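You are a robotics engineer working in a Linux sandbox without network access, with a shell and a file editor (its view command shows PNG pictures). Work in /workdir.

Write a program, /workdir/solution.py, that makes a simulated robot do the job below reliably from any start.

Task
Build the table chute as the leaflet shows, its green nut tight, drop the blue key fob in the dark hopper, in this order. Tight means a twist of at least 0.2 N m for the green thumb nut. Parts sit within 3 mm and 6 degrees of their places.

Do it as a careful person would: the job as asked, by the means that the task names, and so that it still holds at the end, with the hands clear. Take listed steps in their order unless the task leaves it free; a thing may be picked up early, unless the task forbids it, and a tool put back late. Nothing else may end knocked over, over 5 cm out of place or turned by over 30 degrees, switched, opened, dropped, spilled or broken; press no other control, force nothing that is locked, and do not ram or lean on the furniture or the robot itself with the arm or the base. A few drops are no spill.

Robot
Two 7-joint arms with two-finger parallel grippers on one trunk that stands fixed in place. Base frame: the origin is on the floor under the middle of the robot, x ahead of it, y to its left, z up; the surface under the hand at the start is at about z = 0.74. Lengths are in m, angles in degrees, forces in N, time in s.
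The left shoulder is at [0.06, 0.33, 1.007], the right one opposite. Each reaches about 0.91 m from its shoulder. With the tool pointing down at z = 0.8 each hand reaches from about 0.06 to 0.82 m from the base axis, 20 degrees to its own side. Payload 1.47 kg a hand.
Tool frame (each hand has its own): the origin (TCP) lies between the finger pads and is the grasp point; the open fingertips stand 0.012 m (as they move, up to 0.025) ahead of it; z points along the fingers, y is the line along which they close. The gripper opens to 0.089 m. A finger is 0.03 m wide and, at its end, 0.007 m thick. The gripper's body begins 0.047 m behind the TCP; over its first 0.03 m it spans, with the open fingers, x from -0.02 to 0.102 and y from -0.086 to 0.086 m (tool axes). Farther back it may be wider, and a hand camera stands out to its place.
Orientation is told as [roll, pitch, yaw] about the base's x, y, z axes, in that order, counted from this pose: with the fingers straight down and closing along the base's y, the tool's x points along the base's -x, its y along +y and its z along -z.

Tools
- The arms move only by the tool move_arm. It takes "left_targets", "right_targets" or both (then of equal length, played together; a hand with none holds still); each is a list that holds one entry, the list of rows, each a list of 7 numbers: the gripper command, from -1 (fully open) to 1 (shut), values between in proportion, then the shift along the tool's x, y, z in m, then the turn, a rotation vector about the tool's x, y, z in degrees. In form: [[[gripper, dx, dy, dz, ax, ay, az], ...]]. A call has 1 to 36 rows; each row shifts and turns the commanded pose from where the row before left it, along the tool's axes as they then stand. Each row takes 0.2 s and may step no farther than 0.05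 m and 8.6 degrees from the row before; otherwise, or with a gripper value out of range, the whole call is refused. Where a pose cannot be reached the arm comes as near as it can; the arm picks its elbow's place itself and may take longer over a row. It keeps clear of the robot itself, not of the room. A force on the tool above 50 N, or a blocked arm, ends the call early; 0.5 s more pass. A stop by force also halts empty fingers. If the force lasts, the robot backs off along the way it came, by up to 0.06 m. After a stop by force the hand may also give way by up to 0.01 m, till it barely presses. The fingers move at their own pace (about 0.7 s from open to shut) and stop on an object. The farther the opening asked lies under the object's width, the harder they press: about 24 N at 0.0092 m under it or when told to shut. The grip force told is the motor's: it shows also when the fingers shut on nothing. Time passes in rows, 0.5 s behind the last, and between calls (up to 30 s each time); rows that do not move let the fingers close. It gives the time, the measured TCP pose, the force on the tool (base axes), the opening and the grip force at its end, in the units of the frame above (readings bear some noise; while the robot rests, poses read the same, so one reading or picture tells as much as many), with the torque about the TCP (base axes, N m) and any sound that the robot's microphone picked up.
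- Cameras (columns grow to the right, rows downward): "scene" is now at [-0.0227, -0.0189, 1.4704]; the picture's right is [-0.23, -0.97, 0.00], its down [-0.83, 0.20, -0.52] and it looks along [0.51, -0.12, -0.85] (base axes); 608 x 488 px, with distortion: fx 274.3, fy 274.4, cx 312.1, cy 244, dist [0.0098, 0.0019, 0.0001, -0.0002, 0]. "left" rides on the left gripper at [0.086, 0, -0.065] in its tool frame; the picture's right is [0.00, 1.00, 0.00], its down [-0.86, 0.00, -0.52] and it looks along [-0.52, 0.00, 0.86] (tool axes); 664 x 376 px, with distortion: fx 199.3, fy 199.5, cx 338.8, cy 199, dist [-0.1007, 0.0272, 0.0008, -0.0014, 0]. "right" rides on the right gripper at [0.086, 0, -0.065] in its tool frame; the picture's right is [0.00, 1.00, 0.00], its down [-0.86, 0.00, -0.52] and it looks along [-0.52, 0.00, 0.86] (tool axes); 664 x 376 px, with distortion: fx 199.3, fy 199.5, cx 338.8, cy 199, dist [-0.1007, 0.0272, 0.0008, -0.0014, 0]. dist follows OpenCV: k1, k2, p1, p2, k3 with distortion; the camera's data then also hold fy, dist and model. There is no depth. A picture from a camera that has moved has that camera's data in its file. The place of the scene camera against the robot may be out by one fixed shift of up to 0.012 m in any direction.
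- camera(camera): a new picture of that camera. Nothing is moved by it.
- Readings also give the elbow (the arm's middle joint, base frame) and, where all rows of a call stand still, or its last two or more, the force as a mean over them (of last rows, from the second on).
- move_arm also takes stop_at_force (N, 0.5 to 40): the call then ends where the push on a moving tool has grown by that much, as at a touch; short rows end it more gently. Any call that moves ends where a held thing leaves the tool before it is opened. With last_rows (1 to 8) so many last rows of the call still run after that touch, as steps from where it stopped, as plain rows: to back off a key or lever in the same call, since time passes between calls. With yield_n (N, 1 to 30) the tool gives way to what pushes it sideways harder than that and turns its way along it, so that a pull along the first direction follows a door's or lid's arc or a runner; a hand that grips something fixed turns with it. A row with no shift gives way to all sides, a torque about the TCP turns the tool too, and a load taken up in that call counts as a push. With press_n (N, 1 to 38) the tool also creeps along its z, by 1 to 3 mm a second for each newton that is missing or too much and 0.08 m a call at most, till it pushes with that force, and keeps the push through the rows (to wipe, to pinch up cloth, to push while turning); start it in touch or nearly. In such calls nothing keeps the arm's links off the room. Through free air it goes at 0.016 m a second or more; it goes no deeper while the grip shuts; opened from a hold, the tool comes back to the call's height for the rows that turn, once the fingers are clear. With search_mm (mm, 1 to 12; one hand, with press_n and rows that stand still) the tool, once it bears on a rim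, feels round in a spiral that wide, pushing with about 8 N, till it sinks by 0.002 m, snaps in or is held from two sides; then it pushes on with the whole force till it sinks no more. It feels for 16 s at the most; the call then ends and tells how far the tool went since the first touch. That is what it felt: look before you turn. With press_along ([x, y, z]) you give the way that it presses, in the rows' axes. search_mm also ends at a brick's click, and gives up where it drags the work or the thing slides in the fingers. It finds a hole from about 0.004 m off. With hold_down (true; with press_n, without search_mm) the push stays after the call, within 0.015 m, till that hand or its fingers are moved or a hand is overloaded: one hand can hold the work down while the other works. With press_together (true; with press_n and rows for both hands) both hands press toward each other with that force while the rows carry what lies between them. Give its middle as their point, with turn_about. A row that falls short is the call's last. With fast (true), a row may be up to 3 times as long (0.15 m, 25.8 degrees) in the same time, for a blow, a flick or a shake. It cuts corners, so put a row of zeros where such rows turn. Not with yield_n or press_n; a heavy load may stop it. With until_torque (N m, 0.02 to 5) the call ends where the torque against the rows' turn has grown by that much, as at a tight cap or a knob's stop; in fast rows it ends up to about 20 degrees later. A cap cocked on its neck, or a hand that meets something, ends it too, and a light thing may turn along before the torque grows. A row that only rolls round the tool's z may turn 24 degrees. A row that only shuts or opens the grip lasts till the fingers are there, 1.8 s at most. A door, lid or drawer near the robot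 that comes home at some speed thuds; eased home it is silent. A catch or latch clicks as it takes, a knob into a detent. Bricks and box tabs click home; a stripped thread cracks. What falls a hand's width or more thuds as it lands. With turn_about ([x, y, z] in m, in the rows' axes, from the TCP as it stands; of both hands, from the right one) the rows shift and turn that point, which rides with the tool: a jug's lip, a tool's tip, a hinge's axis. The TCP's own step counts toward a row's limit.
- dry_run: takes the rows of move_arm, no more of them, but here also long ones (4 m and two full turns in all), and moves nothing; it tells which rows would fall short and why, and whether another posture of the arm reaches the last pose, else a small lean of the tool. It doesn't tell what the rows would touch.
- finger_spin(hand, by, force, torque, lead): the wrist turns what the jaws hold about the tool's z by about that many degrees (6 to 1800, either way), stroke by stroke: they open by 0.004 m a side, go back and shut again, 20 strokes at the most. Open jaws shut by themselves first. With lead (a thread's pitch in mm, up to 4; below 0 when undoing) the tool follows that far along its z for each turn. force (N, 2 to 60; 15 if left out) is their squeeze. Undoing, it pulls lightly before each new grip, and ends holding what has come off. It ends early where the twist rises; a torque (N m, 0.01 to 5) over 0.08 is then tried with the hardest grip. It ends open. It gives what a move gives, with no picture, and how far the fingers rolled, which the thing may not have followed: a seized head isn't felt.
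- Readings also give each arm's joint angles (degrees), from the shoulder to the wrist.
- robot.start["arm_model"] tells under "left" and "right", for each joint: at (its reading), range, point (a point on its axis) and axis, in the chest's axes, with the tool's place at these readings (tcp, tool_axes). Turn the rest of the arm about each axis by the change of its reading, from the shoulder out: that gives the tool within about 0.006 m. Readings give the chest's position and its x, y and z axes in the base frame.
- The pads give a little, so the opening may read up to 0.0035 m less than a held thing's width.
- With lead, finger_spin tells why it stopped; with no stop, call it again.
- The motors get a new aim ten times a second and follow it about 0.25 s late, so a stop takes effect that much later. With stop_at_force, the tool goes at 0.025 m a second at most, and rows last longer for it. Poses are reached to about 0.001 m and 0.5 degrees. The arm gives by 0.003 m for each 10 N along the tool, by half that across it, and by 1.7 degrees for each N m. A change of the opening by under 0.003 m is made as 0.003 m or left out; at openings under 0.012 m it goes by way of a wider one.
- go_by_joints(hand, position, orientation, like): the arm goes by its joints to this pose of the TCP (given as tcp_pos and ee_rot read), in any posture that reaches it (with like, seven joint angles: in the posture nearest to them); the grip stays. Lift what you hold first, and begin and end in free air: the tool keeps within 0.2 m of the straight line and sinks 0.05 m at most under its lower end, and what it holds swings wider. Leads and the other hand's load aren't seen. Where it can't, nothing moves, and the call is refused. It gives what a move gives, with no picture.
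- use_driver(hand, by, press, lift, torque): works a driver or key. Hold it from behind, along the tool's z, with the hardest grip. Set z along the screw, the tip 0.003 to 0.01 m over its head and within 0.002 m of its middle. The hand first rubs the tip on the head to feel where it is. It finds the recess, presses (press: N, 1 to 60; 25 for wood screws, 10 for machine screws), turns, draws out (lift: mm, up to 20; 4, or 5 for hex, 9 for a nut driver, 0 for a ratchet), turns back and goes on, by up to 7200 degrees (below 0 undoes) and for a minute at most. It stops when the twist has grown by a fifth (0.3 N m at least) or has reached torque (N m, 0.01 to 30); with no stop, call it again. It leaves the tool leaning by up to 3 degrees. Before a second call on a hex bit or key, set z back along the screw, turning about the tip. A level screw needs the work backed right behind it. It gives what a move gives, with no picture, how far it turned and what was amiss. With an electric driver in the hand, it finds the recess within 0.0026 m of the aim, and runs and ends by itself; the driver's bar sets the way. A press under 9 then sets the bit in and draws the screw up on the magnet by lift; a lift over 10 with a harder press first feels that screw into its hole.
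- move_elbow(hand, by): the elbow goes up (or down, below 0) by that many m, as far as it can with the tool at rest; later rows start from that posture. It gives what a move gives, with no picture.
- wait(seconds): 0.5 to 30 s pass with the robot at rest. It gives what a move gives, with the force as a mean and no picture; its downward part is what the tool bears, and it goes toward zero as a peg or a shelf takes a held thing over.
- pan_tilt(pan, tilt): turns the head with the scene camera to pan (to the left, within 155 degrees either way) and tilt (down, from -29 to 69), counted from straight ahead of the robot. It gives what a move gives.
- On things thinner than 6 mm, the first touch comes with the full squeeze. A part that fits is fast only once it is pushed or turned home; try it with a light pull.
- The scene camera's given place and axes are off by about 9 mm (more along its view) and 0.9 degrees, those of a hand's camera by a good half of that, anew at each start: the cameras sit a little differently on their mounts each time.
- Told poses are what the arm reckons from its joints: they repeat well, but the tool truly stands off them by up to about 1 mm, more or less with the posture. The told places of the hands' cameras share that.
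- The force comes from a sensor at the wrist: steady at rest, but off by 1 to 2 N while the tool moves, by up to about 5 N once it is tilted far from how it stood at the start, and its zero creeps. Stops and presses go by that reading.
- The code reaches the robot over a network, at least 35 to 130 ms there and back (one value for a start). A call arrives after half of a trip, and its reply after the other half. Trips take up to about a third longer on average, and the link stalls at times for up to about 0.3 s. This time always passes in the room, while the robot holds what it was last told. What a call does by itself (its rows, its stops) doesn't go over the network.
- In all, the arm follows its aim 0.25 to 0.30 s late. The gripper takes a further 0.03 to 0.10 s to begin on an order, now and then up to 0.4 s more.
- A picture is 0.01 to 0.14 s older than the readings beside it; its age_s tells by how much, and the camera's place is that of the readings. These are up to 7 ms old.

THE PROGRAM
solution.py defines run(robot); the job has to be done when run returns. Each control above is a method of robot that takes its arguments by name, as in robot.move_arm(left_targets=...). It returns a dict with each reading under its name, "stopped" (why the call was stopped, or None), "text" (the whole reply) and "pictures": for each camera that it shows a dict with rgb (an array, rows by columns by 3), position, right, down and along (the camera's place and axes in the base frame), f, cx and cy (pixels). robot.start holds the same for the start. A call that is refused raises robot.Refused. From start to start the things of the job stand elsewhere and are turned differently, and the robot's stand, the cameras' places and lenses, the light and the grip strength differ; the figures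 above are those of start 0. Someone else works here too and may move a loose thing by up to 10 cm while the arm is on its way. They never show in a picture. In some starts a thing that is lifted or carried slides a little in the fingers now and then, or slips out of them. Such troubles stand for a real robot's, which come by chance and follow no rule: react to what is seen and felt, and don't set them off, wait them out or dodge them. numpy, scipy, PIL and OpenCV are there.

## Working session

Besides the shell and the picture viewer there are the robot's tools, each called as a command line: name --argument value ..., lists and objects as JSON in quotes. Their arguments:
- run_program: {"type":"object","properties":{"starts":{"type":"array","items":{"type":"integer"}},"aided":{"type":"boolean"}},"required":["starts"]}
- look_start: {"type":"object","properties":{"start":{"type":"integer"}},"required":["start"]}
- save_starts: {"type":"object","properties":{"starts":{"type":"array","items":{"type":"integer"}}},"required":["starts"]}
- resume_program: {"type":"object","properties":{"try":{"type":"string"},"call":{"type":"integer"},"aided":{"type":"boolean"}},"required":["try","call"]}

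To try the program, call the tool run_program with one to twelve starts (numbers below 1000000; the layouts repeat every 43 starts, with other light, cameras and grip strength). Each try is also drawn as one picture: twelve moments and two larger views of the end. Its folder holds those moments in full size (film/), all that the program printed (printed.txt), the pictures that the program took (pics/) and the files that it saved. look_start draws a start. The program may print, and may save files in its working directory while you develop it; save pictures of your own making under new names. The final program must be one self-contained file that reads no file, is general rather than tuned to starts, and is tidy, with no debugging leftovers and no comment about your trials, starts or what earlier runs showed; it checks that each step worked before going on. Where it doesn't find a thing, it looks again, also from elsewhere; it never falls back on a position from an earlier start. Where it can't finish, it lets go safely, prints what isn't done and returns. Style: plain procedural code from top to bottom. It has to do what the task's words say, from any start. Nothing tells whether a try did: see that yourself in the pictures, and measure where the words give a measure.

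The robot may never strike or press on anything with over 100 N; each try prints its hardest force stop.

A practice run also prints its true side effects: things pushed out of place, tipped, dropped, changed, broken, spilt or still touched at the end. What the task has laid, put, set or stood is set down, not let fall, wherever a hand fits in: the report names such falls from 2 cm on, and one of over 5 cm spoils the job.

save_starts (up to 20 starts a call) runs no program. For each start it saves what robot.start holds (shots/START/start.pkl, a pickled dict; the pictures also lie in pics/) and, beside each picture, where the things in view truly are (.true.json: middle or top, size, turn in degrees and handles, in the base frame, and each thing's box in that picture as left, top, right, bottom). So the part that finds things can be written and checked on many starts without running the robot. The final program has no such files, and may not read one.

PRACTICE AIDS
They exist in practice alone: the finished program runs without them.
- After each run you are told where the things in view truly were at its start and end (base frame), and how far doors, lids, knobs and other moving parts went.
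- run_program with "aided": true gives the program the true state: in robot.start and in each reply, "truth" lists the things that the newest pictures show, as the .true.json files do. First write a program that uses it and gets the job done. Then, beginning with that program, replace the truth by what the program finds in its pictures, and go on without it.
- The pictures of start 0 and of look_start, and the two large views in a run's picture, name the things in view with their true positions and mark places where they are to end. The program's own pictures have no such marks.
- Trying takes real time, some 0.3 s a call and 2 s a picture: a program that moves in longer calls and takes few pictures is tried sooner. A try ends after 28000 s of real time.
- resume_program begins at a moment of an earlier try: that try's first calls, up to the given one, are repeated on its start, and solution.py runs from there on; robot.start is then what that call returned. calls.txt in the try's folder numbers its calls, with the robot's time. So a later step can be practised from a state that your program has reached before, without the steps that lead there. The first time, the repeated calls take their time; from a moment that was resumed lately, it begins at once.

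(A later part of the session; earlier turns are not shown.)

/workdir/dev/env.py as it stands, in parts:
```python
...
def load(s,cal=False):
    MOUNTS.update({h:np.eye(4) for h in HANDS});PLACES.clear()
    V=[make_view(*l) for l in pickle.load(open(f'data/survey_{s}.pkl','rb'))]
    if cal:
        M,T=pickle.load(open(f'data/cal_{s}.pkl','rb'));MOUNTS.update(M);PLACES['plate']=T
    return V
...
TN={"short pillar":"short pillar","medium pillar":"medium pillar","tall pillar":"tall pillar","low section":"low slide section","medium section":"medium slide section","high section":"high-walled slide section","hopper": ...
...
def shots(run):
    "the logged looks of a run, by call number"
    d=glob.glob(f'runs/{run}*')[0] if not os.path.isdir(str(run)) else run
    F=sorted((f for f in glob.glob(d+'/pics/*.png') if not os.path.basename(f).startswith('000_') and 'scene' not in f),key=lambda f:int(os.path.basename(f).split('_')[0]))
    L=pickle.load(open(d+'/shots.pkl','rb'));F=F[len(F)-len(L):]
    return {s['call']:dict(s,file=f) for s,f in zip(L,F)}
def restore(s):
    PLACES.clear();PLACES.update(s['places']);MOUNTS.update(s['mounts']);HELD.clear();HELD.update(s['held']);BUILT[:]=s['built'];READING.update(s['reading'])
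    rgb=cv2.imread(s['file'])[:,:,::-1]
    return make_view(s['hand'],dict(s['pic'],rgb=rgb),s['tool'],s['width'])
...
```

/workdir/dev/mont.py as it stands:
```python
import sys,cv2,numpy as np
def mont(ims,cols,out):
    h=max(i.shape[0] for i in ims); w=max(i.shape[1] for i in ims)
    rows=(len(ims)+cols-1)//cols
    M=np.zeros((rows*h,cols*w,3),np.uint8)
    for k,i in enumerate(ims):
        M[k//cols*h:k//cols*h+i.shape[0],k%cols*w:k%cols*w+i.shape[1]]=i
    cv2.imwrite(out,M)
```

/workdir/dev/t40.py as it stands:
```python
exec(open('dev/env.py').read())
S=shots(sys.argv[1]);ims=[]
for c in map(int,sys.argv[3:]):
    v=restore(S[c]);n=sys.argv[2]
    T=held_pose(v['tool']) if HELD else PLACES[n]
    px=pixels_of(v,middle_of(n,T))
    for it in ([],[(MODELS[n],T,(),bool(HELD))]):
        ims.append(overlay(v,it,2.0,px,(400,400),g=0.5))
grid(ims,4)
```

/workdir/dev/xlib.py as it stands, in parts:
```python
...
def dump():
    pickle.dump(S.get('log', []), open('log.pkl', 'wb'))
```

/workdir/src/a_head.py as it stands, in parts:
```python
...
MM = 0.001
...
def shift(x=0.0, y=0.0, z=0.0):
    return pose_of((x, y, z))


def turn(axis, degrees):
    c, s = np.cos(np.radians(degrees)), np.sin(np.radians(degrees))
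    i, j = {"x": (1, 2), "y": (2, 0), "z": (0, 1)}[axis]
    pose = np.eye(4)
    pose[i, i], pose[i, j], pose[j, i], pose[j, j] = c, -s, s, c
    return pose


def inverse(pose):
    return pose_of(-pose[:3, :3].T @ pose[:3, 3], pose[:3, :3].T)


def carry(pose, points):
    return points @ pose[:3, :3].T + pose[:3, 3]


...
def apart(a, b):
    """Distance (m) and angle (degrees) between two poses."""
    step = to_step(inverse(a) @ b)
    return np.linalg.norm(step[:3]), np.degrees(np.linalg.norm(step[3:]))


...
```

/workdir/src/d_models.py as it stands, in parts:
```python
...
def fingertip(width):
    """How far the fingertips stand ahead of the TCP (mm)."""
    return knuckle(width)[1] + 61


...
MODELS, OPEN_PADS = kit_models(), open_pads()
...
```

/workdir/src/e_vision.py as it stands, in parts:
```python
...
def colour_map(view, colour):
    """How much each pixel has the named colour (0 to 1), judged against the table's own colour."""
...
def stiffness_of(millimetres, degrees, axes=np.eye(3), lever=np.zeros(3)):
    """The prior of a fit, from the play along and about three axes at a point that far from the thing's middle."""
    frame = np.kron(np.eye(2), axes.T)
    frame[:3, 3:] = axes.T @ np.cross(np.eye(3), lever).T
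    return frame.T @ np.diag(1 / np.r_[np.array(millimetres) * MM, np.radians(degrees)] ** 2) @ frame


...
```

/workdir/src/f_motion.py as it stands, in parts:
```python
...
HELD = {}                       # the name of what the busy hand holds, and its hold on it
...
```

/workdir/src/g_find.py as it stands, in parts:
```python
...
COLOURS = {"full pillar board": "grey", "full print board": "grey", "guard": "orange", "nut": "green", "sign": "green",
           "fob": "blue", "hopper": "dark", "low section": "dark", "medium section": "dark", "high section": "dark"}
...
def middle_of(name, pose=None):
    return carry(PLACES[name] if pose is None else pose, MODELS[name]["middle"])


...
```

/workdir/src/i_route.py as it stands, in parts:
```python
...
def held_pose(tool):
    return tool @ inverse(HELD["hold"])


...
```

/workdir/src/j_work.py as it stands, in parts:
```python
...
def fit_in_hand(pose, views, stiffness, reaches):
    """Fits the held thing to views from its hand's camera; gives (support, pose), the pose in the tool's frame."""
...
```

View /workdir/view/a.png

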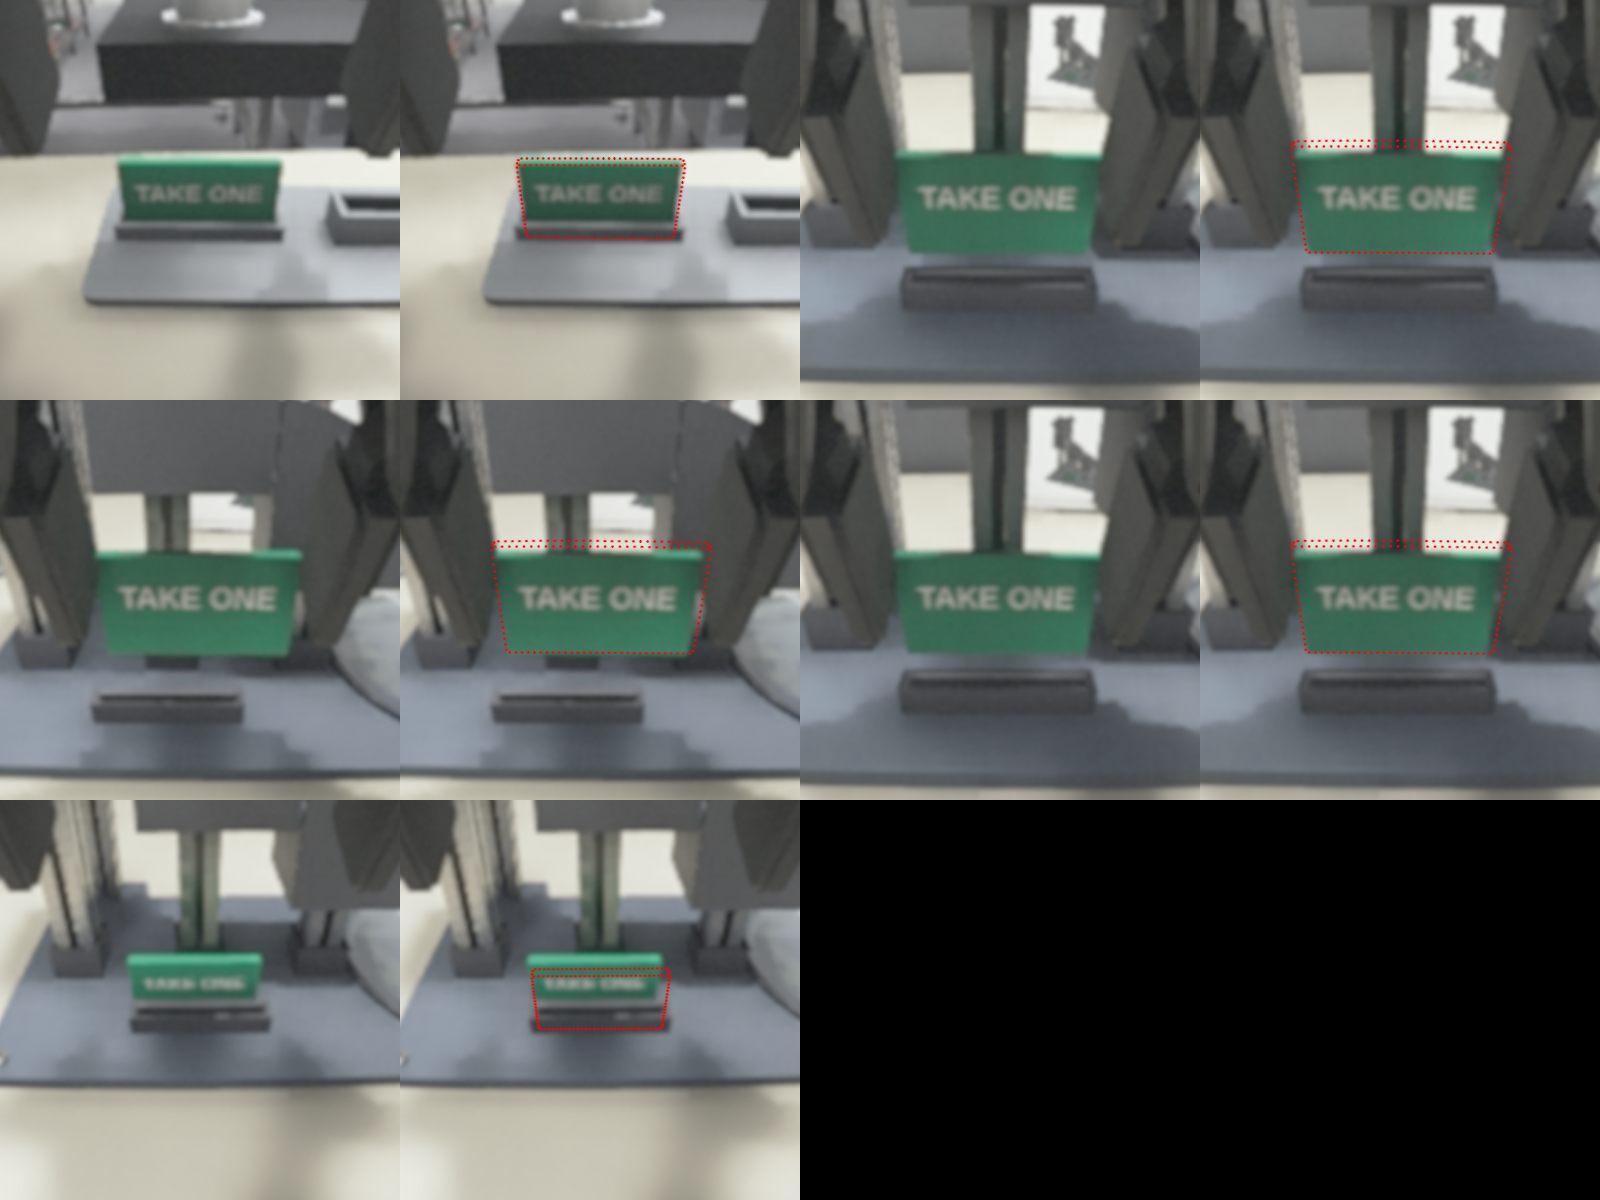

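```bash
cd /workdir && cat dev/t41.py; echo ------; cat dev/t42.py; echo -----; cat dev/t43.py; ls -la data/slid.pkl
```

```text
exec(open('dev/env.py').read())
def job(d):
    try: S=shots(d)
    except Exception as e: return []
    out=[]
    for c,s in S.items():
        if not s['held']: continue
        v=restore(s);views=[v];t=time.process_time()
        model, gripped, down = MODELS[HELD["name"]], inverse(HELD["hold"]), -views[0]["tool"][2, :3]
        pinch = shift(z=(fingertip(views[0]["width"]) - 10) * MM)
        steady, firm = fit_in_hand(gripped, views, stiffness_of((6, 1, 0.1), (0.03, 0.2, 0.03)), (4, 3, 2, 2))
        sliding = stiffness_of((0.6, 0.3, 1.5), (0.03, 2, 0.03), lever=pinch[:3, 3] - carry(gripped, model["middle"]))
        R=[]
        for drop in np.arange(0,0.037,0.004):
            for angle in (-32,-24,-16,-8,-4,0,4,8,16,24,32):
                if abs(angle)>8 and round(drop*1000)%8: continue
                start = shift(*drop * down) @ pinch @ turn("y", angle) @ inverse(pinch) @ gripped
                backing, pose = fit_in_hand(start, views, sliding, (6, 4, 3, 2))
                R.append((drop,angle,backing,*apart(inverse(gripped) @ pinch, inverse(pose) @ pinch),pad_contact(HELD['name'],inverse(pose),v['width']),np.linalg.norm(carry(pose, model["corners"]) - carry(firm, model["corners"]), axis=1).max()))
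        out.append((d,c,HELD['name'],steady,np.array(R),time.process_time()-t))
    return out
D=sorted(glob.glob('runs/029*')+glob.glob('runs/024*')+glob.glob('runs/023*')+glob.glob('runs/022*'))[::-1]
A=[];t0=time.time()
with mp.Pool(2) as P:
    for o in P.imap(job,D):
        A+=o;pickle.dump(A,open('data/slid.pkl','wb'));print(len(A),time.time()-t0,flush=True)
------
import pickle,numpy as np
A=pickle.load(open('data/slid.pkl','rb'))
for n in sorted({a[2] for a in A}):
    s=np.array([a[3] for a in A if a[2]==n]);print(n,len(s),np.percentile(s,[0,5,15,50,90]).round(2), 't%.1f'%np.mean([a[5] for a in A if a[2]==n]))
for d,c,n,steady,R,t in A:
    near=R[(R[:,0]<0.013)&(np.abs(R[:,1])<9)]
    pen=lambda R:R[:,2]-10*np.maximum(R[:,3]-0.005,0)-0.015*np.maximum(R[:,4]-5,0)
    a=near[pen(near).argmax()];b=R[R[:,2].argmax()]
    clear=a[6]>0.0025 and pen(near).max()>max(steady+0.13,0.3)
    ref=max(steady,a[2] if clear else 0)
    if b[2]>ref+0.08 and (b[3]>0.008 or b[4]>9) or ref<0.25:
        print(d[5:],c,n,'steady %.2f'%steady,'clear' if clear else '-','near %.2f %.0fmm %.0f'%(a[2],a[3]*1000,a[4]),'| wide %.2f %.0fmm %.0fdeg area %.0f'%(b[2],b[3]*1000,b[4],b[5]))
-----
import pickle,numpy as np
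A=pickle.load(open('data/slid.pkl','rb'))
for d,c,n,steady,R,t in A:
    near=R[(R[:,0]<0.013)&(np.abs(R[:,1])<9)]
    pen=lambda R:R[:,2]-10*np.maximum(R[:,3]-0.005,0)-0.015*np.maximum(R[:,4]-5,0)
    pen2=lambda R:R[:,2]-np.clip(10*(R[:,3]-0.005),0,0.1)-0.015*np.maximum(R[:,4]-5,0)
    W=R[(np.abs(R[:,1])<9)]
    a=near[pen(near).argmax()];b=W[pen2(W).argmax()]
    clear=a[6]>0.0025 and pen(near).max()>max(steady+0.13,0.3)
    clear2=b[6]>0.0025 and pen2(W).max()>max(steady+0.13,0.3)
    if clear!=clear2 or clear and abs(a[3]-b[3])>0.001 or b[3]>0.01 and pen2(W).max()>max(steady,0.2):
        print(d[5:],c,n,'steady %.2f'%steady,clear,'near %.2f %.0fmm %.0f'%(a[2],a[3]*1000,a[4]),clear2,'| wide %.2f %.0fmm %.0fdeg area %.0f'%(b[2],b[3]*1000,b[4],b[5]))
-rw-r--r-- 1 agent agent 2669206 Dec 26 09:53 data/slid.pkl
```

```bash
cd /workdir && cat > dev/t44.py <<'E'
exec(open('dev/env.py').read())
def measure(views):
    model, gripped, down = MODELS[HELD["name"]], inverse(HELD["hold"]), -views[0]["tool"][2, :3]
    pinch = shift(z=(fingertip(views[0]["width"]) - 10) * MM)
    steady, firm = fit_in_hand(gripped, views, stiffness_of((6, 1, 0.1), (0.03, 0.2, 0.03)), (4, 3, 2, 2))
    sliding = stiffness_of((0.6, 0.3, 1.5), (0.03, 2, 0.03), lever=pinch[:3, 3] - carry(gripped, model["middle"]))
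    results = []
    for drop, angle in np.mgrid[0:0.021:0.004, -8:9:4].reshape(2, -1).T:
        start = shift(*drop * down) @ pinch @ turn("y", angle) @ inverse(pinch) @ gripped
        backing, pose = fit_in_hand(start, views, sliding, (6, 4, 3, 2))
        distance, angle = apart(inverse(gripped) @ pinch, inverse(pose) @ pinch)
        results.append((backing - np.clip(10 * (distance - 0.005), 0, 0.1) - 0.015 * max(angle - 5, 0), pose))
    backing, slid = max(results, key=lambda entry: entry[0])
    moved = np.linalg.norm(carry(slid, model["corners"]) - carry(firm, model["corners"]), axis=1).max()
    T=views[0]['tool'][:3,:3]
    return steady,backing,moved*1000,T@(carry(slid,model['middle'])-carry(gripped,model['middle']))*1000
def tinted(v):
    col=COLOURS[HELD['name']];m=colour_map(v,col)
    return dict(v,image=np.dstack([cv2.GaussianBlur(m.astype(np.float32),(0,0),0.7)*60]*3))
def job(d):
    try: S=shots(d)
    except Exception as e: return []
    out=[]
    for c,s in S.items():
        if not s['held'] or s['held']['name'] not in ('sign','guard','nut','fob'): continue
        v=restore(s);n=HELD['name']
        t=[x for x in s['truth'] or [] if isinstance(x,dict) and x.get('name')==TN[n] and 'centre' in x]
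        e=(np.array(t[0]['centre'])-middle_of(n,held_pose(s['tool'])))*1000 if t else None
        out.append((d[5:],c,n,measure([v]),measure([tinted(v)]),e))
    return out
D=sorted(glob.glob('runs/032*')+glob.glob('runs/029*')+glob.glob('runs/025*')+glob.glob('runs/024*')+glob.glob('runs/023*')+glob.glob('runs/022*'))[::-1]
A=[];t0=time.time()
with mp.Pool(2) as P:
    for o in P.imap(job,D): A+=o
pickle.dump(A,open('data/slid2.pkl','wb'));print(len(A),time.time()-t0)
E
timeout 560 python3 dev/t44.py; cat > dev/t45.py <<'E'
import pickle,numpy as np
np.set_printoptions(precision=1,suppress=True)
A=pickle.load(open('data/slid2.pkl','rb'))
cl=lambda m:m[2]>2.5 and m[1]>max(m[0]+0.13,0.3)
for n in ('sign','guard','nut','fob'):
    B=[a for a in A if a[2]==n];print(n,len(B),'steady rgb',np.percentile([a[3][0] for a in B],[5,25,50,75])*100,'tint',np.percentile([a[4][0] for a in B],[5,25,50,75])*100)
    for d,c,_,a,b,e in B:
        if cl(a) or cl(b) or e is not None and np.linalg.norm(e)>3:
            print('  ',d,c,'rgb %s %.2f %.2f %.1f %s'%('YN'[1-cl(a)],*a),'| tint %s %.2f %.2f %.1f %s'%('YN'[1-cl(b)],*b),'true',e)
E
python3 dev/t45.py
```

```text
322 83.82603549957275
sign 92 steady rgb [24.7 40.3 46.8 53.3] tint [30.4 45.6 50.6 54.1]
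   032_start1018 444 rgb Y 0.25 0.45 3.4 [-1.9 -0.  -2.7] | tint Y 0.36 0.51 2.7 [ 0.9  0.2 -1.6] true None
   032_start1018 452 rgb Y 0.25 0.42 4.3 [-2.6 -0.  -2.9] | tint N 0.35 0.47 2.4 [ 0.5  0.3 -1.4] true None
   032_start1013 774 rgb Y 0.49 0.70 5.6 [ 1.3  0.2 -4.8] | tint Y 0.33 0.60 3.1 [ 2.1 -0.1  0.6] true None
   032_start1013 776 rgb Y 0.50 0.64 6.0 [ 1.8  0.2 -4.9] | tint Y 0.28 0.64 3.1 [ 2.3 -0.1  0.6] true None
   029_start1006 472 rgb N 0.35 0.41 1.9 [ 0.5  0.  -1.1] | tint Y 0.41 0.56 3.4 [ 1.5 -0.1 -1.2] true None
   024_start83 616 rgb Y 0.41 0.54 2.8 [ 1.2  0.1 -0.2] | tint N 0.61 0.60 1.0 [0.5 0.1 0.8] true [ 1.6 -0.3 -0.9]
   024_start110 239 rgb Y 0.37 0.78 2.6 [-0.7 -0.9 -1.7] | tint N 0.47 0.52 2.0 [-1.2 -0.8 -0.6] true [-1.4 -1.3 -1.7]
   024_start110 241 rgb Y 0.41 0.63 3.1 [-0.4 -0.7 -2.4] | tint N 0.36 0.45 3.6 [ 0.9  1.  -1.1] true [-0.7 -1.7 -3. ]
   024_start110 584 rgb Y 0.51 0.72 5.4 [-0.6 -0.  -4.6] | tint Y 0.46 0.59 4.4 [ 0.1  0.  -3.3] true [-0.8 -0.3 -4.7]
   024_start110 586 rgb Y 0.07 0.55 5.0 [ 0.2 -0.  -4.7] | tint Y 0.07 0.63 4.6 [-0.4  0.1 -4.4] true [-0.6 -0.5 -4.8]
   023_start70 454 rgb N 0.52 0.54 4.3 [-0.7 -0.2 -3.8] | tint N 0.32 0.28 7.1 [-0.8  0.5 -4.1] true [-1.1  1.  -9. ]
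   023_start68 461 rgb Y 0.25 0.46 2.6 [-0.4  0.  -1.4] | tint N 0.45 0.45 1.8 [-1.3  0.1 -0.9] true [-3.2  0.4  0.1]
   023_start68 463 rgb Y 0.19 0.47 3.2 [-0.7 -0.1 -1.3] | tint Y 0.44 0.61 2.6 [-1.9 -0.  -0.9] true [-3.3 -0.  -0.4]
   022_start60 415 rgb Y 0.23 0.48 4.9 [-0.4  0.1 -4.9] | tint Y 0.07 0.57 5.0 [ 0.3  0.2 -4.7] true [-1.5  0.2 -4.2]
   022_start60 417 rgb Y 0.23 0.63 5.6 [ 1.   0.2 -5.2] | tint Y 0.15 0.59 5.4 [-0.3  0.1 -4.9] true [-1.4  0.6 -4.8]
   022_start58 341 rgb Y 0.36 0.52 4.4 [-2.3  0.1  0.7] | tint N 0.56 0.56 1.9 [-1.   0.  -0.1] true [-3.   0.4 -0.1]
   022_start58 343 rgb N 0.45 0.60 2.3 [-2.3  0.1  0.4] | tint Y 0.36 0.68 3.6 [-2.8  0.1  0.5] true [-3.2 -0.3 -0.3]
   022_start58 349 rgb N 0.65 0.65 2.2 [-0.4 -0.8 -0.7] | tint Y 0.43 0.63 3.8 [-0.3 -2.7 -0.9] true [ 0.  -0.1 -1.1]
   022_start58 371 rgb N 0.48 0.48 1.7 [-1.8  0.   0.1] | tint Y 0.47 0.75 3.1 [-2.5  0.1  0.3] true [-2.3 -0.6 -0.1]
   022_start58 399 rgb Y 0.51 0.65 2.6 [-0.7  0.   1.1] | tint N 0.54 0.71 2.4 [-1.9  0.2  0.9] true [-0.8  0.2  0.5]
   022_start56 374 rgb N 0.40 0.45 3.7 [ 0.4  0.1 -2.8] | tint N 0.52 0.62 4.0 [ 0.5  0.2 -2.7] true [ 0.4  0.4 -3.1]
guard 99 steady rgb [38.1 57.7 69.6 76.2] tint [23.3 38.  50.8 57.6]
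   032_start1019 403 rgb N 0.67 0.79 3.2 [-0.3  0.7  0.2] | tint Y 0.35 0.55 3.3 [-0.2  0.4  1. ] true None
   032_start1018 415 rgb Y 0.52 0.88 6.3 [ 0.4  3.  -0.4] | tint Y 0.56 0.71 4.6 [ 0.5  2.8 -0. ] true None
   032_start1018 417 rgb Y 0.55 0.87 6.1 [ 0.3  2.8 -0.3] | tint N 0.68 0.69 1.0 [0.4 1.7 1.2] true None
   032_start1016 381 rgb Y 0.51 0.66 2.8 [-0.4  1.3 -1.5] | tint N 0.53 0.52 2.5 [-0.8  0.  -1.5] true None
   032_start1016 388 rgb Y 0.50 0.70 2.6 [-0.2  1.2 -1.2] | tint N 0.51 0.58 3.0 [-0.4  0.2 -1.3] true None
   032_start1013 703 rgb N 0.40 0.43 5.2 [-0.7  1.3 -2.6] | tint Y 0.32 0.48 5.1 [-0.1  0.6 -3.2] true None
   032_start1011 364 rgb Y 0.20 0.69 8.5 [ 0.2  1.1 -6.5] | tint Y 0.19 0.48 7.2 [ 0.4  1.8 -3.5] true None
   032_start1011 366 rgb Y 0.20 0.77 10.6 [ 0.3  2.4 -7.1] | tint Y 0.19 0.42 8.9 [ 0.3  2.9 -3.6] true None
   032_start1011 380 rgb Y 0.23 0.70 14.4 [ 0.2 -5.7 -1.2] | tint Y 0.17 0.36 12.3 [-0.2 -5.8 -4.5] true None
   032_start1011 382 rgb Y 0.46 0.74 17.0 [-0.1 -5.9 -0.7] | tint N 0.28 0.39 19.5 [-0.  -6.7 -8.6] true None
   032_start1010 568 rgb N 0.73 0.84 2.2 [-0.2  0.3  0.7] | tint Y 0.38 0.54 2.9 [-0.1 -0.   1.6] true None
   029_start1005 347 rgb Y 0.58 0.73 3.3 [0.5 0.1 0.5] | tint N 0.52 0.63 3.1 [ 0.3 -1.6  1.4] true None
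   029_start1005 349 rgb Y 0.57 0.72 2.9 [0.5 0.1 0.2] | tint N 0.51 0.57 2.4 [ 0.2 -1.4  0.9] true None
   029_start1005 353 rgb N 0.79 0.80 0.3 [ 0.2 -0.1  0.2] | tint Y 0.25 0.53 3.0 [ 0.1 -1.7  1.2] true None
   029_start1000 354 rgb Y 0.47 0.79 4.6 [-0.4  0.9 -1.9] | tint Y 0.32 0.65 5.1 [-0.2  1.2  0.3] true None
   029_start1000 356 rgb Y 0.40 0.79 4.8 [-0.6  1.  -2.1] | tint Y 0.28 0.64 6.4 [-0.4  1.7 -2.3] true None
   029_start1000 360 rgb Y 0.56 0.81 3.8 [-0.  -0.2 -4.7] | tint Y 0.41 0.67 5.8 [ 0.   0.4 -4.2] true None
   024_start84 360 rgb Y 0.73 0.88 2.8 [-0.6  1.1 -0.7] | tint N 0.70 0.73 3.9 [-0.3  0.4 -1.1] true [ 0.7  0.4 -0.7]
   024_start84 362 rgb Y 0.69 0.87 3.5 [-0.5  1.4 -0.9] | tint N 0.63 0.72 3.5 [-0.2  0.4 -1.4] true [ 0.3  0.8 -0.8]
   024_start82 308 rgb N 0.75 0.82 1.8 [0.3 0.8 0.2] | tint Y 0.37 0.52 3.7 [0.2 0.9 1.2] true [ 0.3 -0.4  1.1]
   024_start80 421 rgb Y 0.62 0.78 2.7 [0.4 0.4 1.1] | tint N 0.30 0.40 4.2 [0.3 0.5 1.6] true [-0.3  0.5  1.7]
   024_start79 445 rgb Y 0.48 0.78 3.9 [ 0.5  1.2 -3.1] | tint Y 0.26 0.58 4.5 [ 0.4  1.4 -0.4] true [-0.3  0.8 -2.3]
   024_start79 447 rgb Y 0.48 0.81 4.1 [ 0.3  1.4 -2.9] | tint Y 0.24 0.62 4.8 [ 0.3  1.6 -0.4] true [-0.3  0.5 -1.6]
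   023_start77 434 rgb N 0.74 0.83 2.3 [ 0.2 -2.7 -2.1] | tint Y 0.34 0.50 4.9 [-0.1 -1.2  1.3] true [ 0.1 -2.  -1.3]
   023_start71 346 rgb Y 0.53 0.72 3.3 [ 0.1 -1.9  1.5] | tint Y 0.45 0.62 3.7 [ 0.  -1.8  2.1] true [-1.2  0.2  2.5]
   023_start71 348 rgb Y 0.55 0.79 2.8 [ 0.2 -1.4  1.7] | tint N 0.48 0.59 2.8 [ 0.1 -1.2  1.7] true [-0.8  0.2  1.5]
   022_start65 389 rgb Y 0.18 0.75 5.3 [0.5 1.2 1.5] | tint Y 0.10 0.30 6.7 [0.3 2.3 1.4] true [0.  2.4 2. ]
   022_start65 391 rgb Y 0.22 0.82 9.1 [0.3 3.  1.6] | tint N 0.22 0.35 12.1 [0.2 3.2 1.2] true [0.2 2.3 1.8]
   022_start61 322 rgb Y 0.62 0.78 3.9 [-0.2  0.2 -1.2] | tint N 0.60 0.65 3.5 [-0.1  0.7 -0.7] true [ 0.1  1.  -0.8]
   022_start61 324 rgb Y 0.62 0.75 4.4 [-0.3  1.1 -0.9] | tint N 0.54 0.59 2.2 [-0.1 -1.4  0. ] true [0.3 0.7 0. ]
   022_start60 387 rgb Y 0.59 0.80 2.6 [-0.2  1.7 -0.5] | tint N 0.58 0.65 1.4 [-0.   1.4 -0.3] true [ 0.7 -0.7 -0.9]
   022_start60 393 rgb N 0.82 0.81 0.7 [ 0.1 -0.3  0.1] | tint N 0.63 0.65 2.5 [ 0.2 -0.8  0.3] true [ 0.8 -2.9 -0.7]
nut 66 steady rgb [35.2 47.6 53.6 58.7] tint [14.6 24.9 32.4 40.3]
   032_start1015 220 rgb Y 0.29 0.57 3.4 [-0.9 -0.8  0.6] | tint Y 0.45 0.62 6.5 [-2.9 -2.8 -4.7] true None
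   032_start1015 226 rgb N 0.53 0.56 3.9 [-0.8 -0.7  0.5] | tint Y 0.41 0.62 6.4 [-2.8 -2.6 -4.7] true None
   032_start1010 223 rgb N 0.55 0.57 1.7 [-0.   0.1  0.6] | tint Y 0.44 0.68 4.6 [-1.  -0.5 -3.5] true None
   029_start1009 230 rgb N 0.51 0.51 1.6 [-0.2 -0.4  0.4] | tint Y 0.42 0.68 3.8 [-1.9 -1.3 -2.7] true None
   029_start1006 263 rgb N 0.40 0.38 2.9 [-0.6 -0.3  1.3] | tint Y 0.41 0.59 4.4 [-1.2 -1.  -3.3] true None
   029_start1002 256 rgb N 0.58 0.59 2.1 [-0.1  0.8 -0.3] | tint Y 0.23 0.38 7.0 [ 0.5 -0.6 -5.1] true None
   029_start1001 260 rgb N 0.52 0.56 3.9 [-0.8 -1.5  1.3] | tint Y 0.41 0.56 4.5 [-2.5 -2.9 -4.5] true None
   024_start81 285 rgb N 0.59 0.57 4.3 [ 0.1 -0.5 -2.3] | tint Y 0.32 0.55 4.6 [-0.5 -0.9 -3.6] true [1.  0.4 1. ]
   024_start67 374 rgb N 0.59 0.60 2.0 [ 0.3  0.7 -0.3] | tint Y 0.21 0.37 8.5 [ 0.  -1.7 -6.1] true [0.4 0.6 0.1]
   023_start78 225 rgb N 0.65 0.60 2.7 [-0.1  0.3 -1.2] | tint Y 0.23 0.42 7.0 [-0.4 -0.6 -4.8] true [0.6 0.5 0.9]
   023_start73 224 rgb Y 0.30 0.48 4.1 [ 1.3  1.5 -1.5] | tint Y 0.34 0.49 9.1 [ 0.4  0.9 -6.2] true [ 1.8  0.7 -0.1]
   023_start73 226 rgb N 0.32 0.45 4.8 [ 1.4  1.5 -1.8] | tint Y 0.32 0.49 8.6 [ 0.2  0.7 -6. ] true [ 1.9  0.8 -0.7]
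   023_start73 230 rgb N 0.46 0.47 1.2 [0.2 0.4 0.5] | tint N 0.32 0.42 6.7 [-1.5 -2.2 -5.8] true [ 0.5 -0.3  3.7]
   023_start69 228 rgb N 0.45 0.57 5.4 [ 0.4  0.2 -4. ] | tint Y 0.48 0.67 4.6 [ 0.5  1.  -2.2] true [0.6 1.5 0.1]
   023_start68 241 rgb N 0.43 0.51 10.9 [-1.6 -1.5 -6.9] | tint Y 0.32 0.57 4.5 [ 1.2  0.5 -2.3] true [1.  0.7 0.5]
   022_start55 237 rgb N 0.60 0.60 2.4 [-0.4  0.1 -0.8] | tint Y 0.30 0.55 6.4 [-1.9 -1.4 -5.9] true [-0.7 -0.4 -0.2]
fob 65 steady rgb [-10.3   7.9  18.3  27.1] tint [-23.9 -10.8   2.5  13.8]
   025_start104 733 rgb N 0.48 0.50 2.5 [0.7 0.  1.5] | tint Y 0.16 0.32 9.5 [ 4.   0.3 -4.9] true [ 2.  -0.9  0.2]
   024_start85 411 rgb N 0.20 0.22 0.2 [-0.1  0.3 -0.1] | tint N -0.09 -0.11 6.2 [ 0.5 -0.3  1.7] true [-5.8  0.5  0.5]
   023_start77 496 rgb Y 0.35 0.59 3.2 [-0.1  0.9 -1.2] | tint N 0.45 0.42 1.7 [ 0.1  0.3 -1.3] true [-0.2 -0.  -0.6]
   023_start77 498 rgb Y 0.37 0.60 4.8 [-0.1  1.2 -2.3] | tint N 0.53 0.51 5.3 [ 0.1 -0.8 -3. ] true [ 0.2  0.5 -0.5]
   023_start73 494 rgb N 0.22 0.05 1.2 [0.4 0.1 0.5] | tint N 0.10 0.06 2.7 [ 0.5 -0.3 -1. ] true [ 0.  -3.   0.7]
   023_start69 527 rgb N 0.17 0.08 3.5 [0.3 1.  1.3] | tint N 0.13 0.09 3.4 [0.4 0.4 2.2] true [0.1 4.4 0.4]
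   022_start66 448 rgb N 0.25 0.00 10.2 [ 0.3  0.6 -8.3] | tint N 0.03 -0.08 6.6 [ 0.4 -0.6 -4.8] true [-0.  -6.8 -0.1]
   022_start60 447 rgb N 0.21 0.20 4.9 [0.3 1.7 0. ] | tint N 0.04 0.07 6.0 [ 0.4  0.6 -4.7] true [ 1.4 -2.2 -4.9]
   022_start58 517 rgb N 0.22 0.05 4.8 [-1.4  0.8  1.4] | tint N -0.02 -0.17 2.4 [-0.5  0.4  0. ] true [3.2 0.6 0.5]
```

```bash
cd /workdir && grep -n "take  <\|put  <\|search_for\|search_near\|= take\|= put\|shove\|sits_home\|feel_home" runs/032_start1013/dev.txt | awk -F: '$1>380' | cut -d: -f2- | cut -c1-150 | tail -75
```

```text
 301  604.8  put  <high section left c0.6 w56 tilt 0/0 cam -0/-90 open 76/76>
 310  622.5    = feel_home True seated-aim [ 1.5 -1.4 -0.2] seated-global [ 1.6 -1.7 -0.2] 
 314  628.5    = sits_home True  sup 0.48 
 314  628.5  = put home  cpu2
 314  628.5  take  <hopper left c1.4 w32 tilt 0/0 cam 87/-0 open 52/52>
 323  644.8  = take held  
 323  644.8  put  <hopper left c1.4 w32 tilt 0/0 cam 90/-0 open 52/52>
 333  677.3    = feel_home True seated-aim [-1.6 -1.  -6.9] seated-global [-1.6 -1.2 -6.9] 
 337  683.3    = sits_home True  sup 0.59 
 337  683.3  = put home  cpu2
 337  683.3  take  <guard right c2.9 w58 tilt 12/0 cam 17/-90 open 78/78> TABLE [ 564.4 -219.3  742.8]
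 347  707.8  = take held  
 347  707.8  put  <guard right c2.9 w58 tilt 80/0 cam 90/-90 open 78/78> TABLE [ 564.4 -219.3  742.8]
 356  723.5  = put again  
 356  723.5  take  <nut right c5.1 w27 tilt 10/10 cam -15/90 open 47/39>
 359  734.5  = take lost  
 359  734.5  search_for  nut
 368  746.9    = search_near True true [0 0 0] tilt None err [ 465.6 -400.7  746.6] tilt 2 
 368  746.9  = search_for True  
 368  746.9  take  <nut right c5.1 w27 tilt 8/10 cam 128/90 open 47/39>
 373  786.7  = take lost  
 373  786.7  search_for  nut
 382  802.5    = search_near True true [0 0 0] tilt None err [ 523.5 -385.8  746.5] tilt 0 cpu1
 382  802.5  = search_for True  cpu1
 382  802.5  take  <nut right c5.1 w27 tilt 10/10 cam 0/90 open 47/39>
 391  824.0  = take held  
 391  824.0  put  <nut right c5.1 w27 tilt 10/10 cam 0/90 open 47/39>
 494 1040.4    = sits_home True  sup 0.76 
 494 1040.4  = put home  cpu1
 494 1040.4  take  <guard right c5.5 w58 tilt 32/50 cam -88/90 open 78/78>
 503 1058.8  = take held  
 503 1058.8  put  <guard right c5.5 w58 tilt 50/50 cam 90/90 open 78/78>
 514 1092.3    = feel_home True seated-aim [-0.8 -3.4 -3.6] seated-global [-0.1 -2.9 -3.6] 
 518 1098.7    = sits_home False  sup 0.59 
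 527 1113.4    = sits_home False  sup 0.45 
 527 1113.4  = put lost  cpu2
 527 1113.4  search_for  guard
 536 1127.7    = search_near False true [0 0 0] tilt None cpu14
 565 1190.6    = search_near False true [0 0 0] tilt None cpu27
 613 1292.4    = search_near False true [0 0 0] tilt None cpu26
 682 1426.9    = search_near False true [0 0 0] tilt None cpu25
 691 1465.5    = search_near True true [0 0 0] tilt None err [ 439.5 -141.6  791.9] tilt 4 cpu12
 691 1465.5  = search_for True  cpu126
 691 1465.5  take  <guard right c1.4 w58 tilt 6/10 cam 89/90 open 78/78>
 700 1491.8  = take held  
 700 1491.8  put  <guard right c1.4 w58 tilt 10/10 cam 90/90 open 78/78>
 708 1504.1    = feel_home True seated-aim [ 1.1  0.5 -0.4] seated-global [ 1.2  0.9 -0.4] 
 712 1510.0    = sits_home True  sup 0.90 
 712 1510.0  = put home  
 712 1510.0  take  <sign right c4.2 w60 tilt 20/20 cam -1/180 open 80/80>
 721 1526.8  = take held  
 721 1526.8  put  <sign right c4.2 w60 tilt 20/20 cam 90/180 open 80/80>
 723 1529.9  = put lost  
 723 1529.9  search_for  sign
 730 1538.8    = search_near True true [0 0 0] tilt None err [ 366.7 -198.3  742.4] tilt 90 cpu2
 730 1538.8  = search_for True  cpu2
 730 1538.8  take  <sign left c27.4 w60 tilt 50/50 cam 37/90 open 80/80> TABLE [264.9 118.1 742.4]
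 744 1567.6  = take held  
 744 1567.6  put  <sign left c27.4 w60 tilt 140/50 cam -90/90 open 80/80> TABLE [264.9 118.1 742.4]
 755 1584.6  = put again  
 755 1584.6  take  <sign right c11.9 w60 tilt 40/50 cam 90/-0 open 80/80>
 768 1614.7  = take held  
 768 1614.7  put  <sign right c11.9 w60 tilt 50/50 cam 90/-0 open 80/80>
 780 1630.8  = put lost  cpu2
 780 1630.8  search_for  sign
 796 1656.1    = search_near True true [0 0 0] tilt None err [392.6 149.3 765.5] tilt 123 cpu8
 796 1656.1  = search_for True  cpu8
 796 1656.1  shove  <SHOVE sign right c2.9 tilt 45 by [-10.  -17.3   0. ]>
 803 1700.1  = shove again  
 803 1700.1  shove  <SHOVE sign right c2.9 tilt 45 by [-10.  -17.3   0. ]>
 808 1731.7  = shove again  
 808 1731.7  shove  <SHOVE sign right c2.9 tilt 45 by [-10.  -17.3   0. ]>
 813 1762.8  = shove again  
 813 1762.8  shove  <SHOVE sign right c2.9 tilt 45 by [-10.  -17.3   0. ]>
 818 1793.9  = shove again  
```

```bash
cd /workdir && awk '$1>=494 && $1<=520' runs/032_start1013/dev.txt | cut -c1-190; awk '$1>=718 && $1<=724' runs/032_start1013/dev.txt | cut -c1-190;  awk '$1>=768 && $1<=781' runs/032_start1013/dev.txt | cut -c1-190; awk '$1>=796 && $1<=806' runs/032_start1013/dev.txt | cut -c1-330; python3 dev/t40.py 032_start1013 guard 507 518 521 523 525 527
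```

```text
 494 1040.4    .look right 
 494 1040.4    = sits_home True  sup 0.76 
 494 1040.4  = put home  cpu1
 494 1040.4  = next_move <guard right c5.5 w58 tilt 32/50 cam -88/90 open 78/78>  cpu4
 494 1040.4  take  <guard right c5.5 w58 tilt 32/50 cam -88/90 open 78/78>
 495 1040.4    .move_arm r 1   [ 520.5  145.6 1084.6] F [-0.4 -0.5  0. ]  w77.5   
 496 1045.5    .go_by_joints r   dt3.0 dq67 off0 [ 565.2 -323.7  839.4] F [-0.6 -0.6  0.3]  w77.5   
 497 1048.5    .look right 
 497 1048.5    = follow True  guard[ 0.4  1.8 -0.3  1.   0.4 -0. ] sup 0.87 
 498 1048.5    .move_arm r 3 {'stop_at_force': 5}  [ 565.  -301.1  804.1] F [-0.4 -0.7  0. ]  w77.5   
 499 1051.2    .look right 
 499 1051.2    = follow True  guard[ 0.   0.3  0.   0.   0.  -0.1] sup 0.76 
 500 1051.2    .move_arm r 3 {'stop_at_force': 5}  [ 564.8 -280.2  770. ] F [-0.4 -0.3  0.3]  w77.5   
 501 1053.9    .move_arm r 1   [ 564.8 -280.3  770.2] F [-0.5 -0.4  0.3]  w58.1   
 502 1055.6    .move_arm r 2 {'stop_at_force': 15}  [ 565.2 -280.3  810.3] F [-1.  -0.6 -0.3]  w58.1   
 503 1058.0    .move_arm r 1   [ 565.3 -280.2  810.2] F [-0.9 -0.5 -0.2]  w58.1   
 503 1058.8  = take held  
 503 1058.8  put  <guard right c5.5 w58 tilt 50/50 cam 90/90 open 78/78>
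 504 1058.8    !REFUSED go_by_joints it found no way there; nothing moved
 505 1058.8    .go_by_joints r   dt3.8 dq97 off2 [ 484.8 -232.8  834.7] F [-0.8 -0.6 -0.2]  w58.1   
 506 1062.6    .go_by_joints r   dt2.7 dq98 off4 [ 413.5 -179.7  871.9] F [-0.7 -0.6 -0.3]  w58.1   
 507 1065.3    .move_arm r 2 {'stop_at_force': 6}  [ 439.1 -168.2  844.1] F [-0.5 -0.7  0. ]  w58.1   
 508 1067.7    .move_arm r 1   [ 439.  -168.3  844.2] F [-0.5 -0.7  0.1]  w58.1   
 509 1068.4    .look right 
 509 1068.4    = has_slid False  held[ 0.6 -0.  -0.  -0.  -0.1  0. ] 
 509 1068.4    = plate_offset [ 0.6  0.6 -0. ] y-0  
 510 1068.4      .move_arm r 2 {'stop_at_force': 4}  [ 440.2 -168.4  837.7] F [-0.7 -0.5 -0.4]  w58.1   
 511 1070.0      .move_arm r 11 {'stop_at_force': 4}  [ 440.1 -168.5  827.7] F [-0.8 -1.2  0.3]  w58.1 row 5: touch  
 512 1071.6      .move_arm r 5 {'press_n': 7}  [ 440.3 -169.4  817.6] F [-0.8 -3.3  0.2]  w58.1   
 513 1073.2      .move_arm r 5 {'press_n': 12, 'search_mm': 4}  [ 438.8 -172.1  810.3] F [5.7 4.2 6.7]  w58.1   {'the right tool went since the first touch': [-0.0018, -0.0033, -0.0007]}
 514 1090.8      .move_arm r 5 {'press_n': 14}  [ 439.1 -172.2  810. ] F [ 4.1  3.3 13.5]  w58.1   
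 514 1092.3    = feel_home True seated-aim [-0.8 -3.4 -3.6] seated-global [-0.1 -2.9 -3.6] 
 515 1092.3    .move_arm r 2   [ 438.4 -172.2  811.6] F [ 8.6  4.5 -2.7]  w58.1   
 516 1093.3    .move_arm r 1   [ 438.5 -172.   811.7] F [-0.6 -0.6  0.2]  w77.9   
 517 1094.7    .move_arm r 3 {'stop_at_force': 8}  [ 434.9 -234.9  863.2] F [-0.7 -0.6  0. ]  w77.9   
 518 1098.7    .look right 
 518 1098.7    = sits_home False  sup 0.59 
 519 1098.7    .move_arm r 1   [ 435.  -234.9  863.2] F [-0.7 -0.6  0. ]  w88.8   
 520 1099.8    .go_by_joints r   dt6.1 dq262 off2 [ 422.6 -212.6  960. ] F [-0.7 -0.2  0. ]  w88.8   
 718 1519.5    .move_arm r 3 {'stop_at_force': 5}  [ 311.8 -351.2  783.3] F [-0.3 -0.8  0.5]  w80.9   
 719 1522.0    .move_arm r 1   [ 311.8 -351.3  783.5] F [-0.2 -0.8  0.6]  w60.1   
 720 1523.7    .move_arm r 2 {'stop_at_force': 15}  [ 311.9 -351.1  823.2] F [-0.7 -0.6  0.1]  w60.1   
 721 1526.1    .move_arm r 1   [ 312.2 -351.1  823.2] F [-0.6 -0.6  0.1]  w60.1   
 721 1526.8  = take held  
 721 1526.8  put  <sign right c4.2 w60 tilt 20/20 cam 90/180 open 80/80>
 722 1526.8    .go_by_joints r   dt2.4 dq110 off71 [ 417.5 -196.4  917.7] F [-1.1  4.4  2.9]  w0.0 stopped: the held thing left the tool  {'heard': 'thud', 'stopped (right hand)': 'the held 
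 723 1529.2    .move_arm r 1   [ 417.5 -206.   913.7] F [-0.3 -0.7  0.6]  w0.0   
 723 1529.9  = put lost  
 723 1529.9  search_for  sign
 724 1529.9      .move_arm r 1   [ 417.5 -206.2  913.7] F [-0.3 -0.5  0.6]  w88.8   
 768 1613.9    .move_arm r 1   [264.4 145.5 807. ] F [-0.3 -0.8  0.7]  w60.1   
 768 1614.7  = take held  
 768 1614.7  put  <sign right c11.9 w60 tilt 50/50 cam 90/-0 open 80/80>
 769 1614.7    .move_arm r 2   [264.5 145.6 847.5] F [-0.6 -0.9  0.7]  w60.1   
 770 1615.9    .go_by_joints r   dt3.7 dq132 off2 [336.7  97.1 904. ] F [-0.4 -0.8  0.9]  w60.1   
 771 1619.6    .move_arm r 3   [367.5  97.1 838.5] F [-0.3 -0.9  0.8]  w60.1   
 772 1620.8    .move_arm r 2 {'stop_at_force': 6}  [367.5  96.4 799. ] F [-0.6 -0.9  0.7]  w60.1   
 773 1623.2    .move_arm r 1   [367.6  96.4 799.1] F [-0.6 -1.   0.6]  w60.1   
 774 1623.9    .look right 
 774 1623.9    = has_slid True  
 775 1623.9    .move_arm r 2   [367.5  96.6 839.5] F [-0.4 -0.6  0.5]  w60.1   
 776 1625.5    .look right 
 776 1625.5    = has_slid True  held[-2.9 -0.3  4.4  0.   0.7 -0. ] 
 776 1625.5    = goal_for_held <sign right c4.6 w60 tilt 49/49 cam 90/-0 open 80/80>  
 777 1625.5    .move_arm r 3   [336.4  96.6 905.6] F [-0.3 -1.   0.6]  w60.1   
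 778 1627.6    .go_by_joints r   dt1.0 dq12 off1 [335.5  96.6 910.1] F [-0.1 -1.1  0.5]  w60.1   
 779 1628.6    .move_arm r 3   [366.2  96.3 844.5] F [-0.5 -1.   0.6]  w0.0 row 3: the held thing left the tool  
 780 1630.0    .move_arm r 1   [366.1  96.2 844.4] F [-0.5 -1.   0.6]  w0.0   
 780 1630.8  = put lost  cpu2
 780 1630.8  search_for  sign
 781 1630.8        .move_arm r 11   [ 336.4   96.8 1230.4] F [-0.1 -0.8  0.8]  w0.0   
 796 1656.1      .look left 
 796 1656.1        = follow True  print board[-1.2 -0.6 -0.   0.   0.  -0. ] sup 0.73 
 796 1656.1      = find_again True  cpu7
 796 1656.1    = search_near True true [0 0 0] tilt None err [392.6 149.3 765.5] tilt 123 cpu8
 796 1656.1  = search_for True  cpu8
 796 1656.1    = in_the_way None  cpu6
 796 1656.1  = next_move <SHOVE sign right c2.9 tilt 45 by [-10.  -17.3   0. ]>  cpu111
 796 1656.1  shove  <SHOVE sign right c2.9 tilt 45 by [-10.  -17.3   0. ]>
 797 1656.1      .move_arm l 3   [ 296.9   81.5 1040.2] F [-0.5  0.1 -0.7]  w88.8   
 798 1687.4      .go_by_joints l   dt2.2 dq76 off1 [ 270.   550.3 1129.9] F [-0.3  0.  -0.8]  w88.8   
 798 1689.6    = park True  
 799 1689.6    .move_arm r 1   [ 270.2 -549.9 1130.2] F [-0.5 -0.6  0.4]  w0.0   
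 800 1690.4    .move_arm r 4   [ 270.2 -549.6 1250.4] F [-0.3 -0.7  0. ]  w0.0   
 801 1691.9    .go_by_joints r   dt2.7 dq90 off8 [ 488.5 -292.4 1201. ] F [-0.3 -0.9  0.2]  w0.0   
 802 1694.6    .go_by_joints r   dt2.5 dq90 off0 [ 349.2  143.5 1125. ] F [ 0.  -0.9  0.4]  w0.0   
 803 1697.1    .move_arm r 10   [351.7 205.5 868.2] F [-0.2 -0.7  0.5]  w0.0   {'right hand out of reach, approached as far as the arm can': 'row 8 (row 8: the arm would meet the other arm; short by 0.009 m and 0.0 degrees)'}
 803 1700.1  = shove again  
 803 1700.1    = in_the_way None  cpu7
 803 1700.1  = next_move <SHOVE sign right c2.9 tilt 45 by [-10.  -17.3   0. ]>  cpu110
 803 1700.1  shove  <SHOVE sign right c2.9 tilt 45 by [-10.  -17.3   0. ]>
 804 1700.1    .move_arm r 1   [351.3 206.6 868. ] F [-0.4 -0.6  0.5]  w0.0   
 805 1731.7    !REFUSED go_by_joints it found no way there; nothing moved
 806 1731.7    !REFUSED go_by_joints it found no way there; nothing movedTraceback (most recent call last):
  File "/workdir/dev/t40.py", line 4, in <module>
    v=restore(S[c]);n=sys.argv[2]
              ~^^^
KeyError: 507
```

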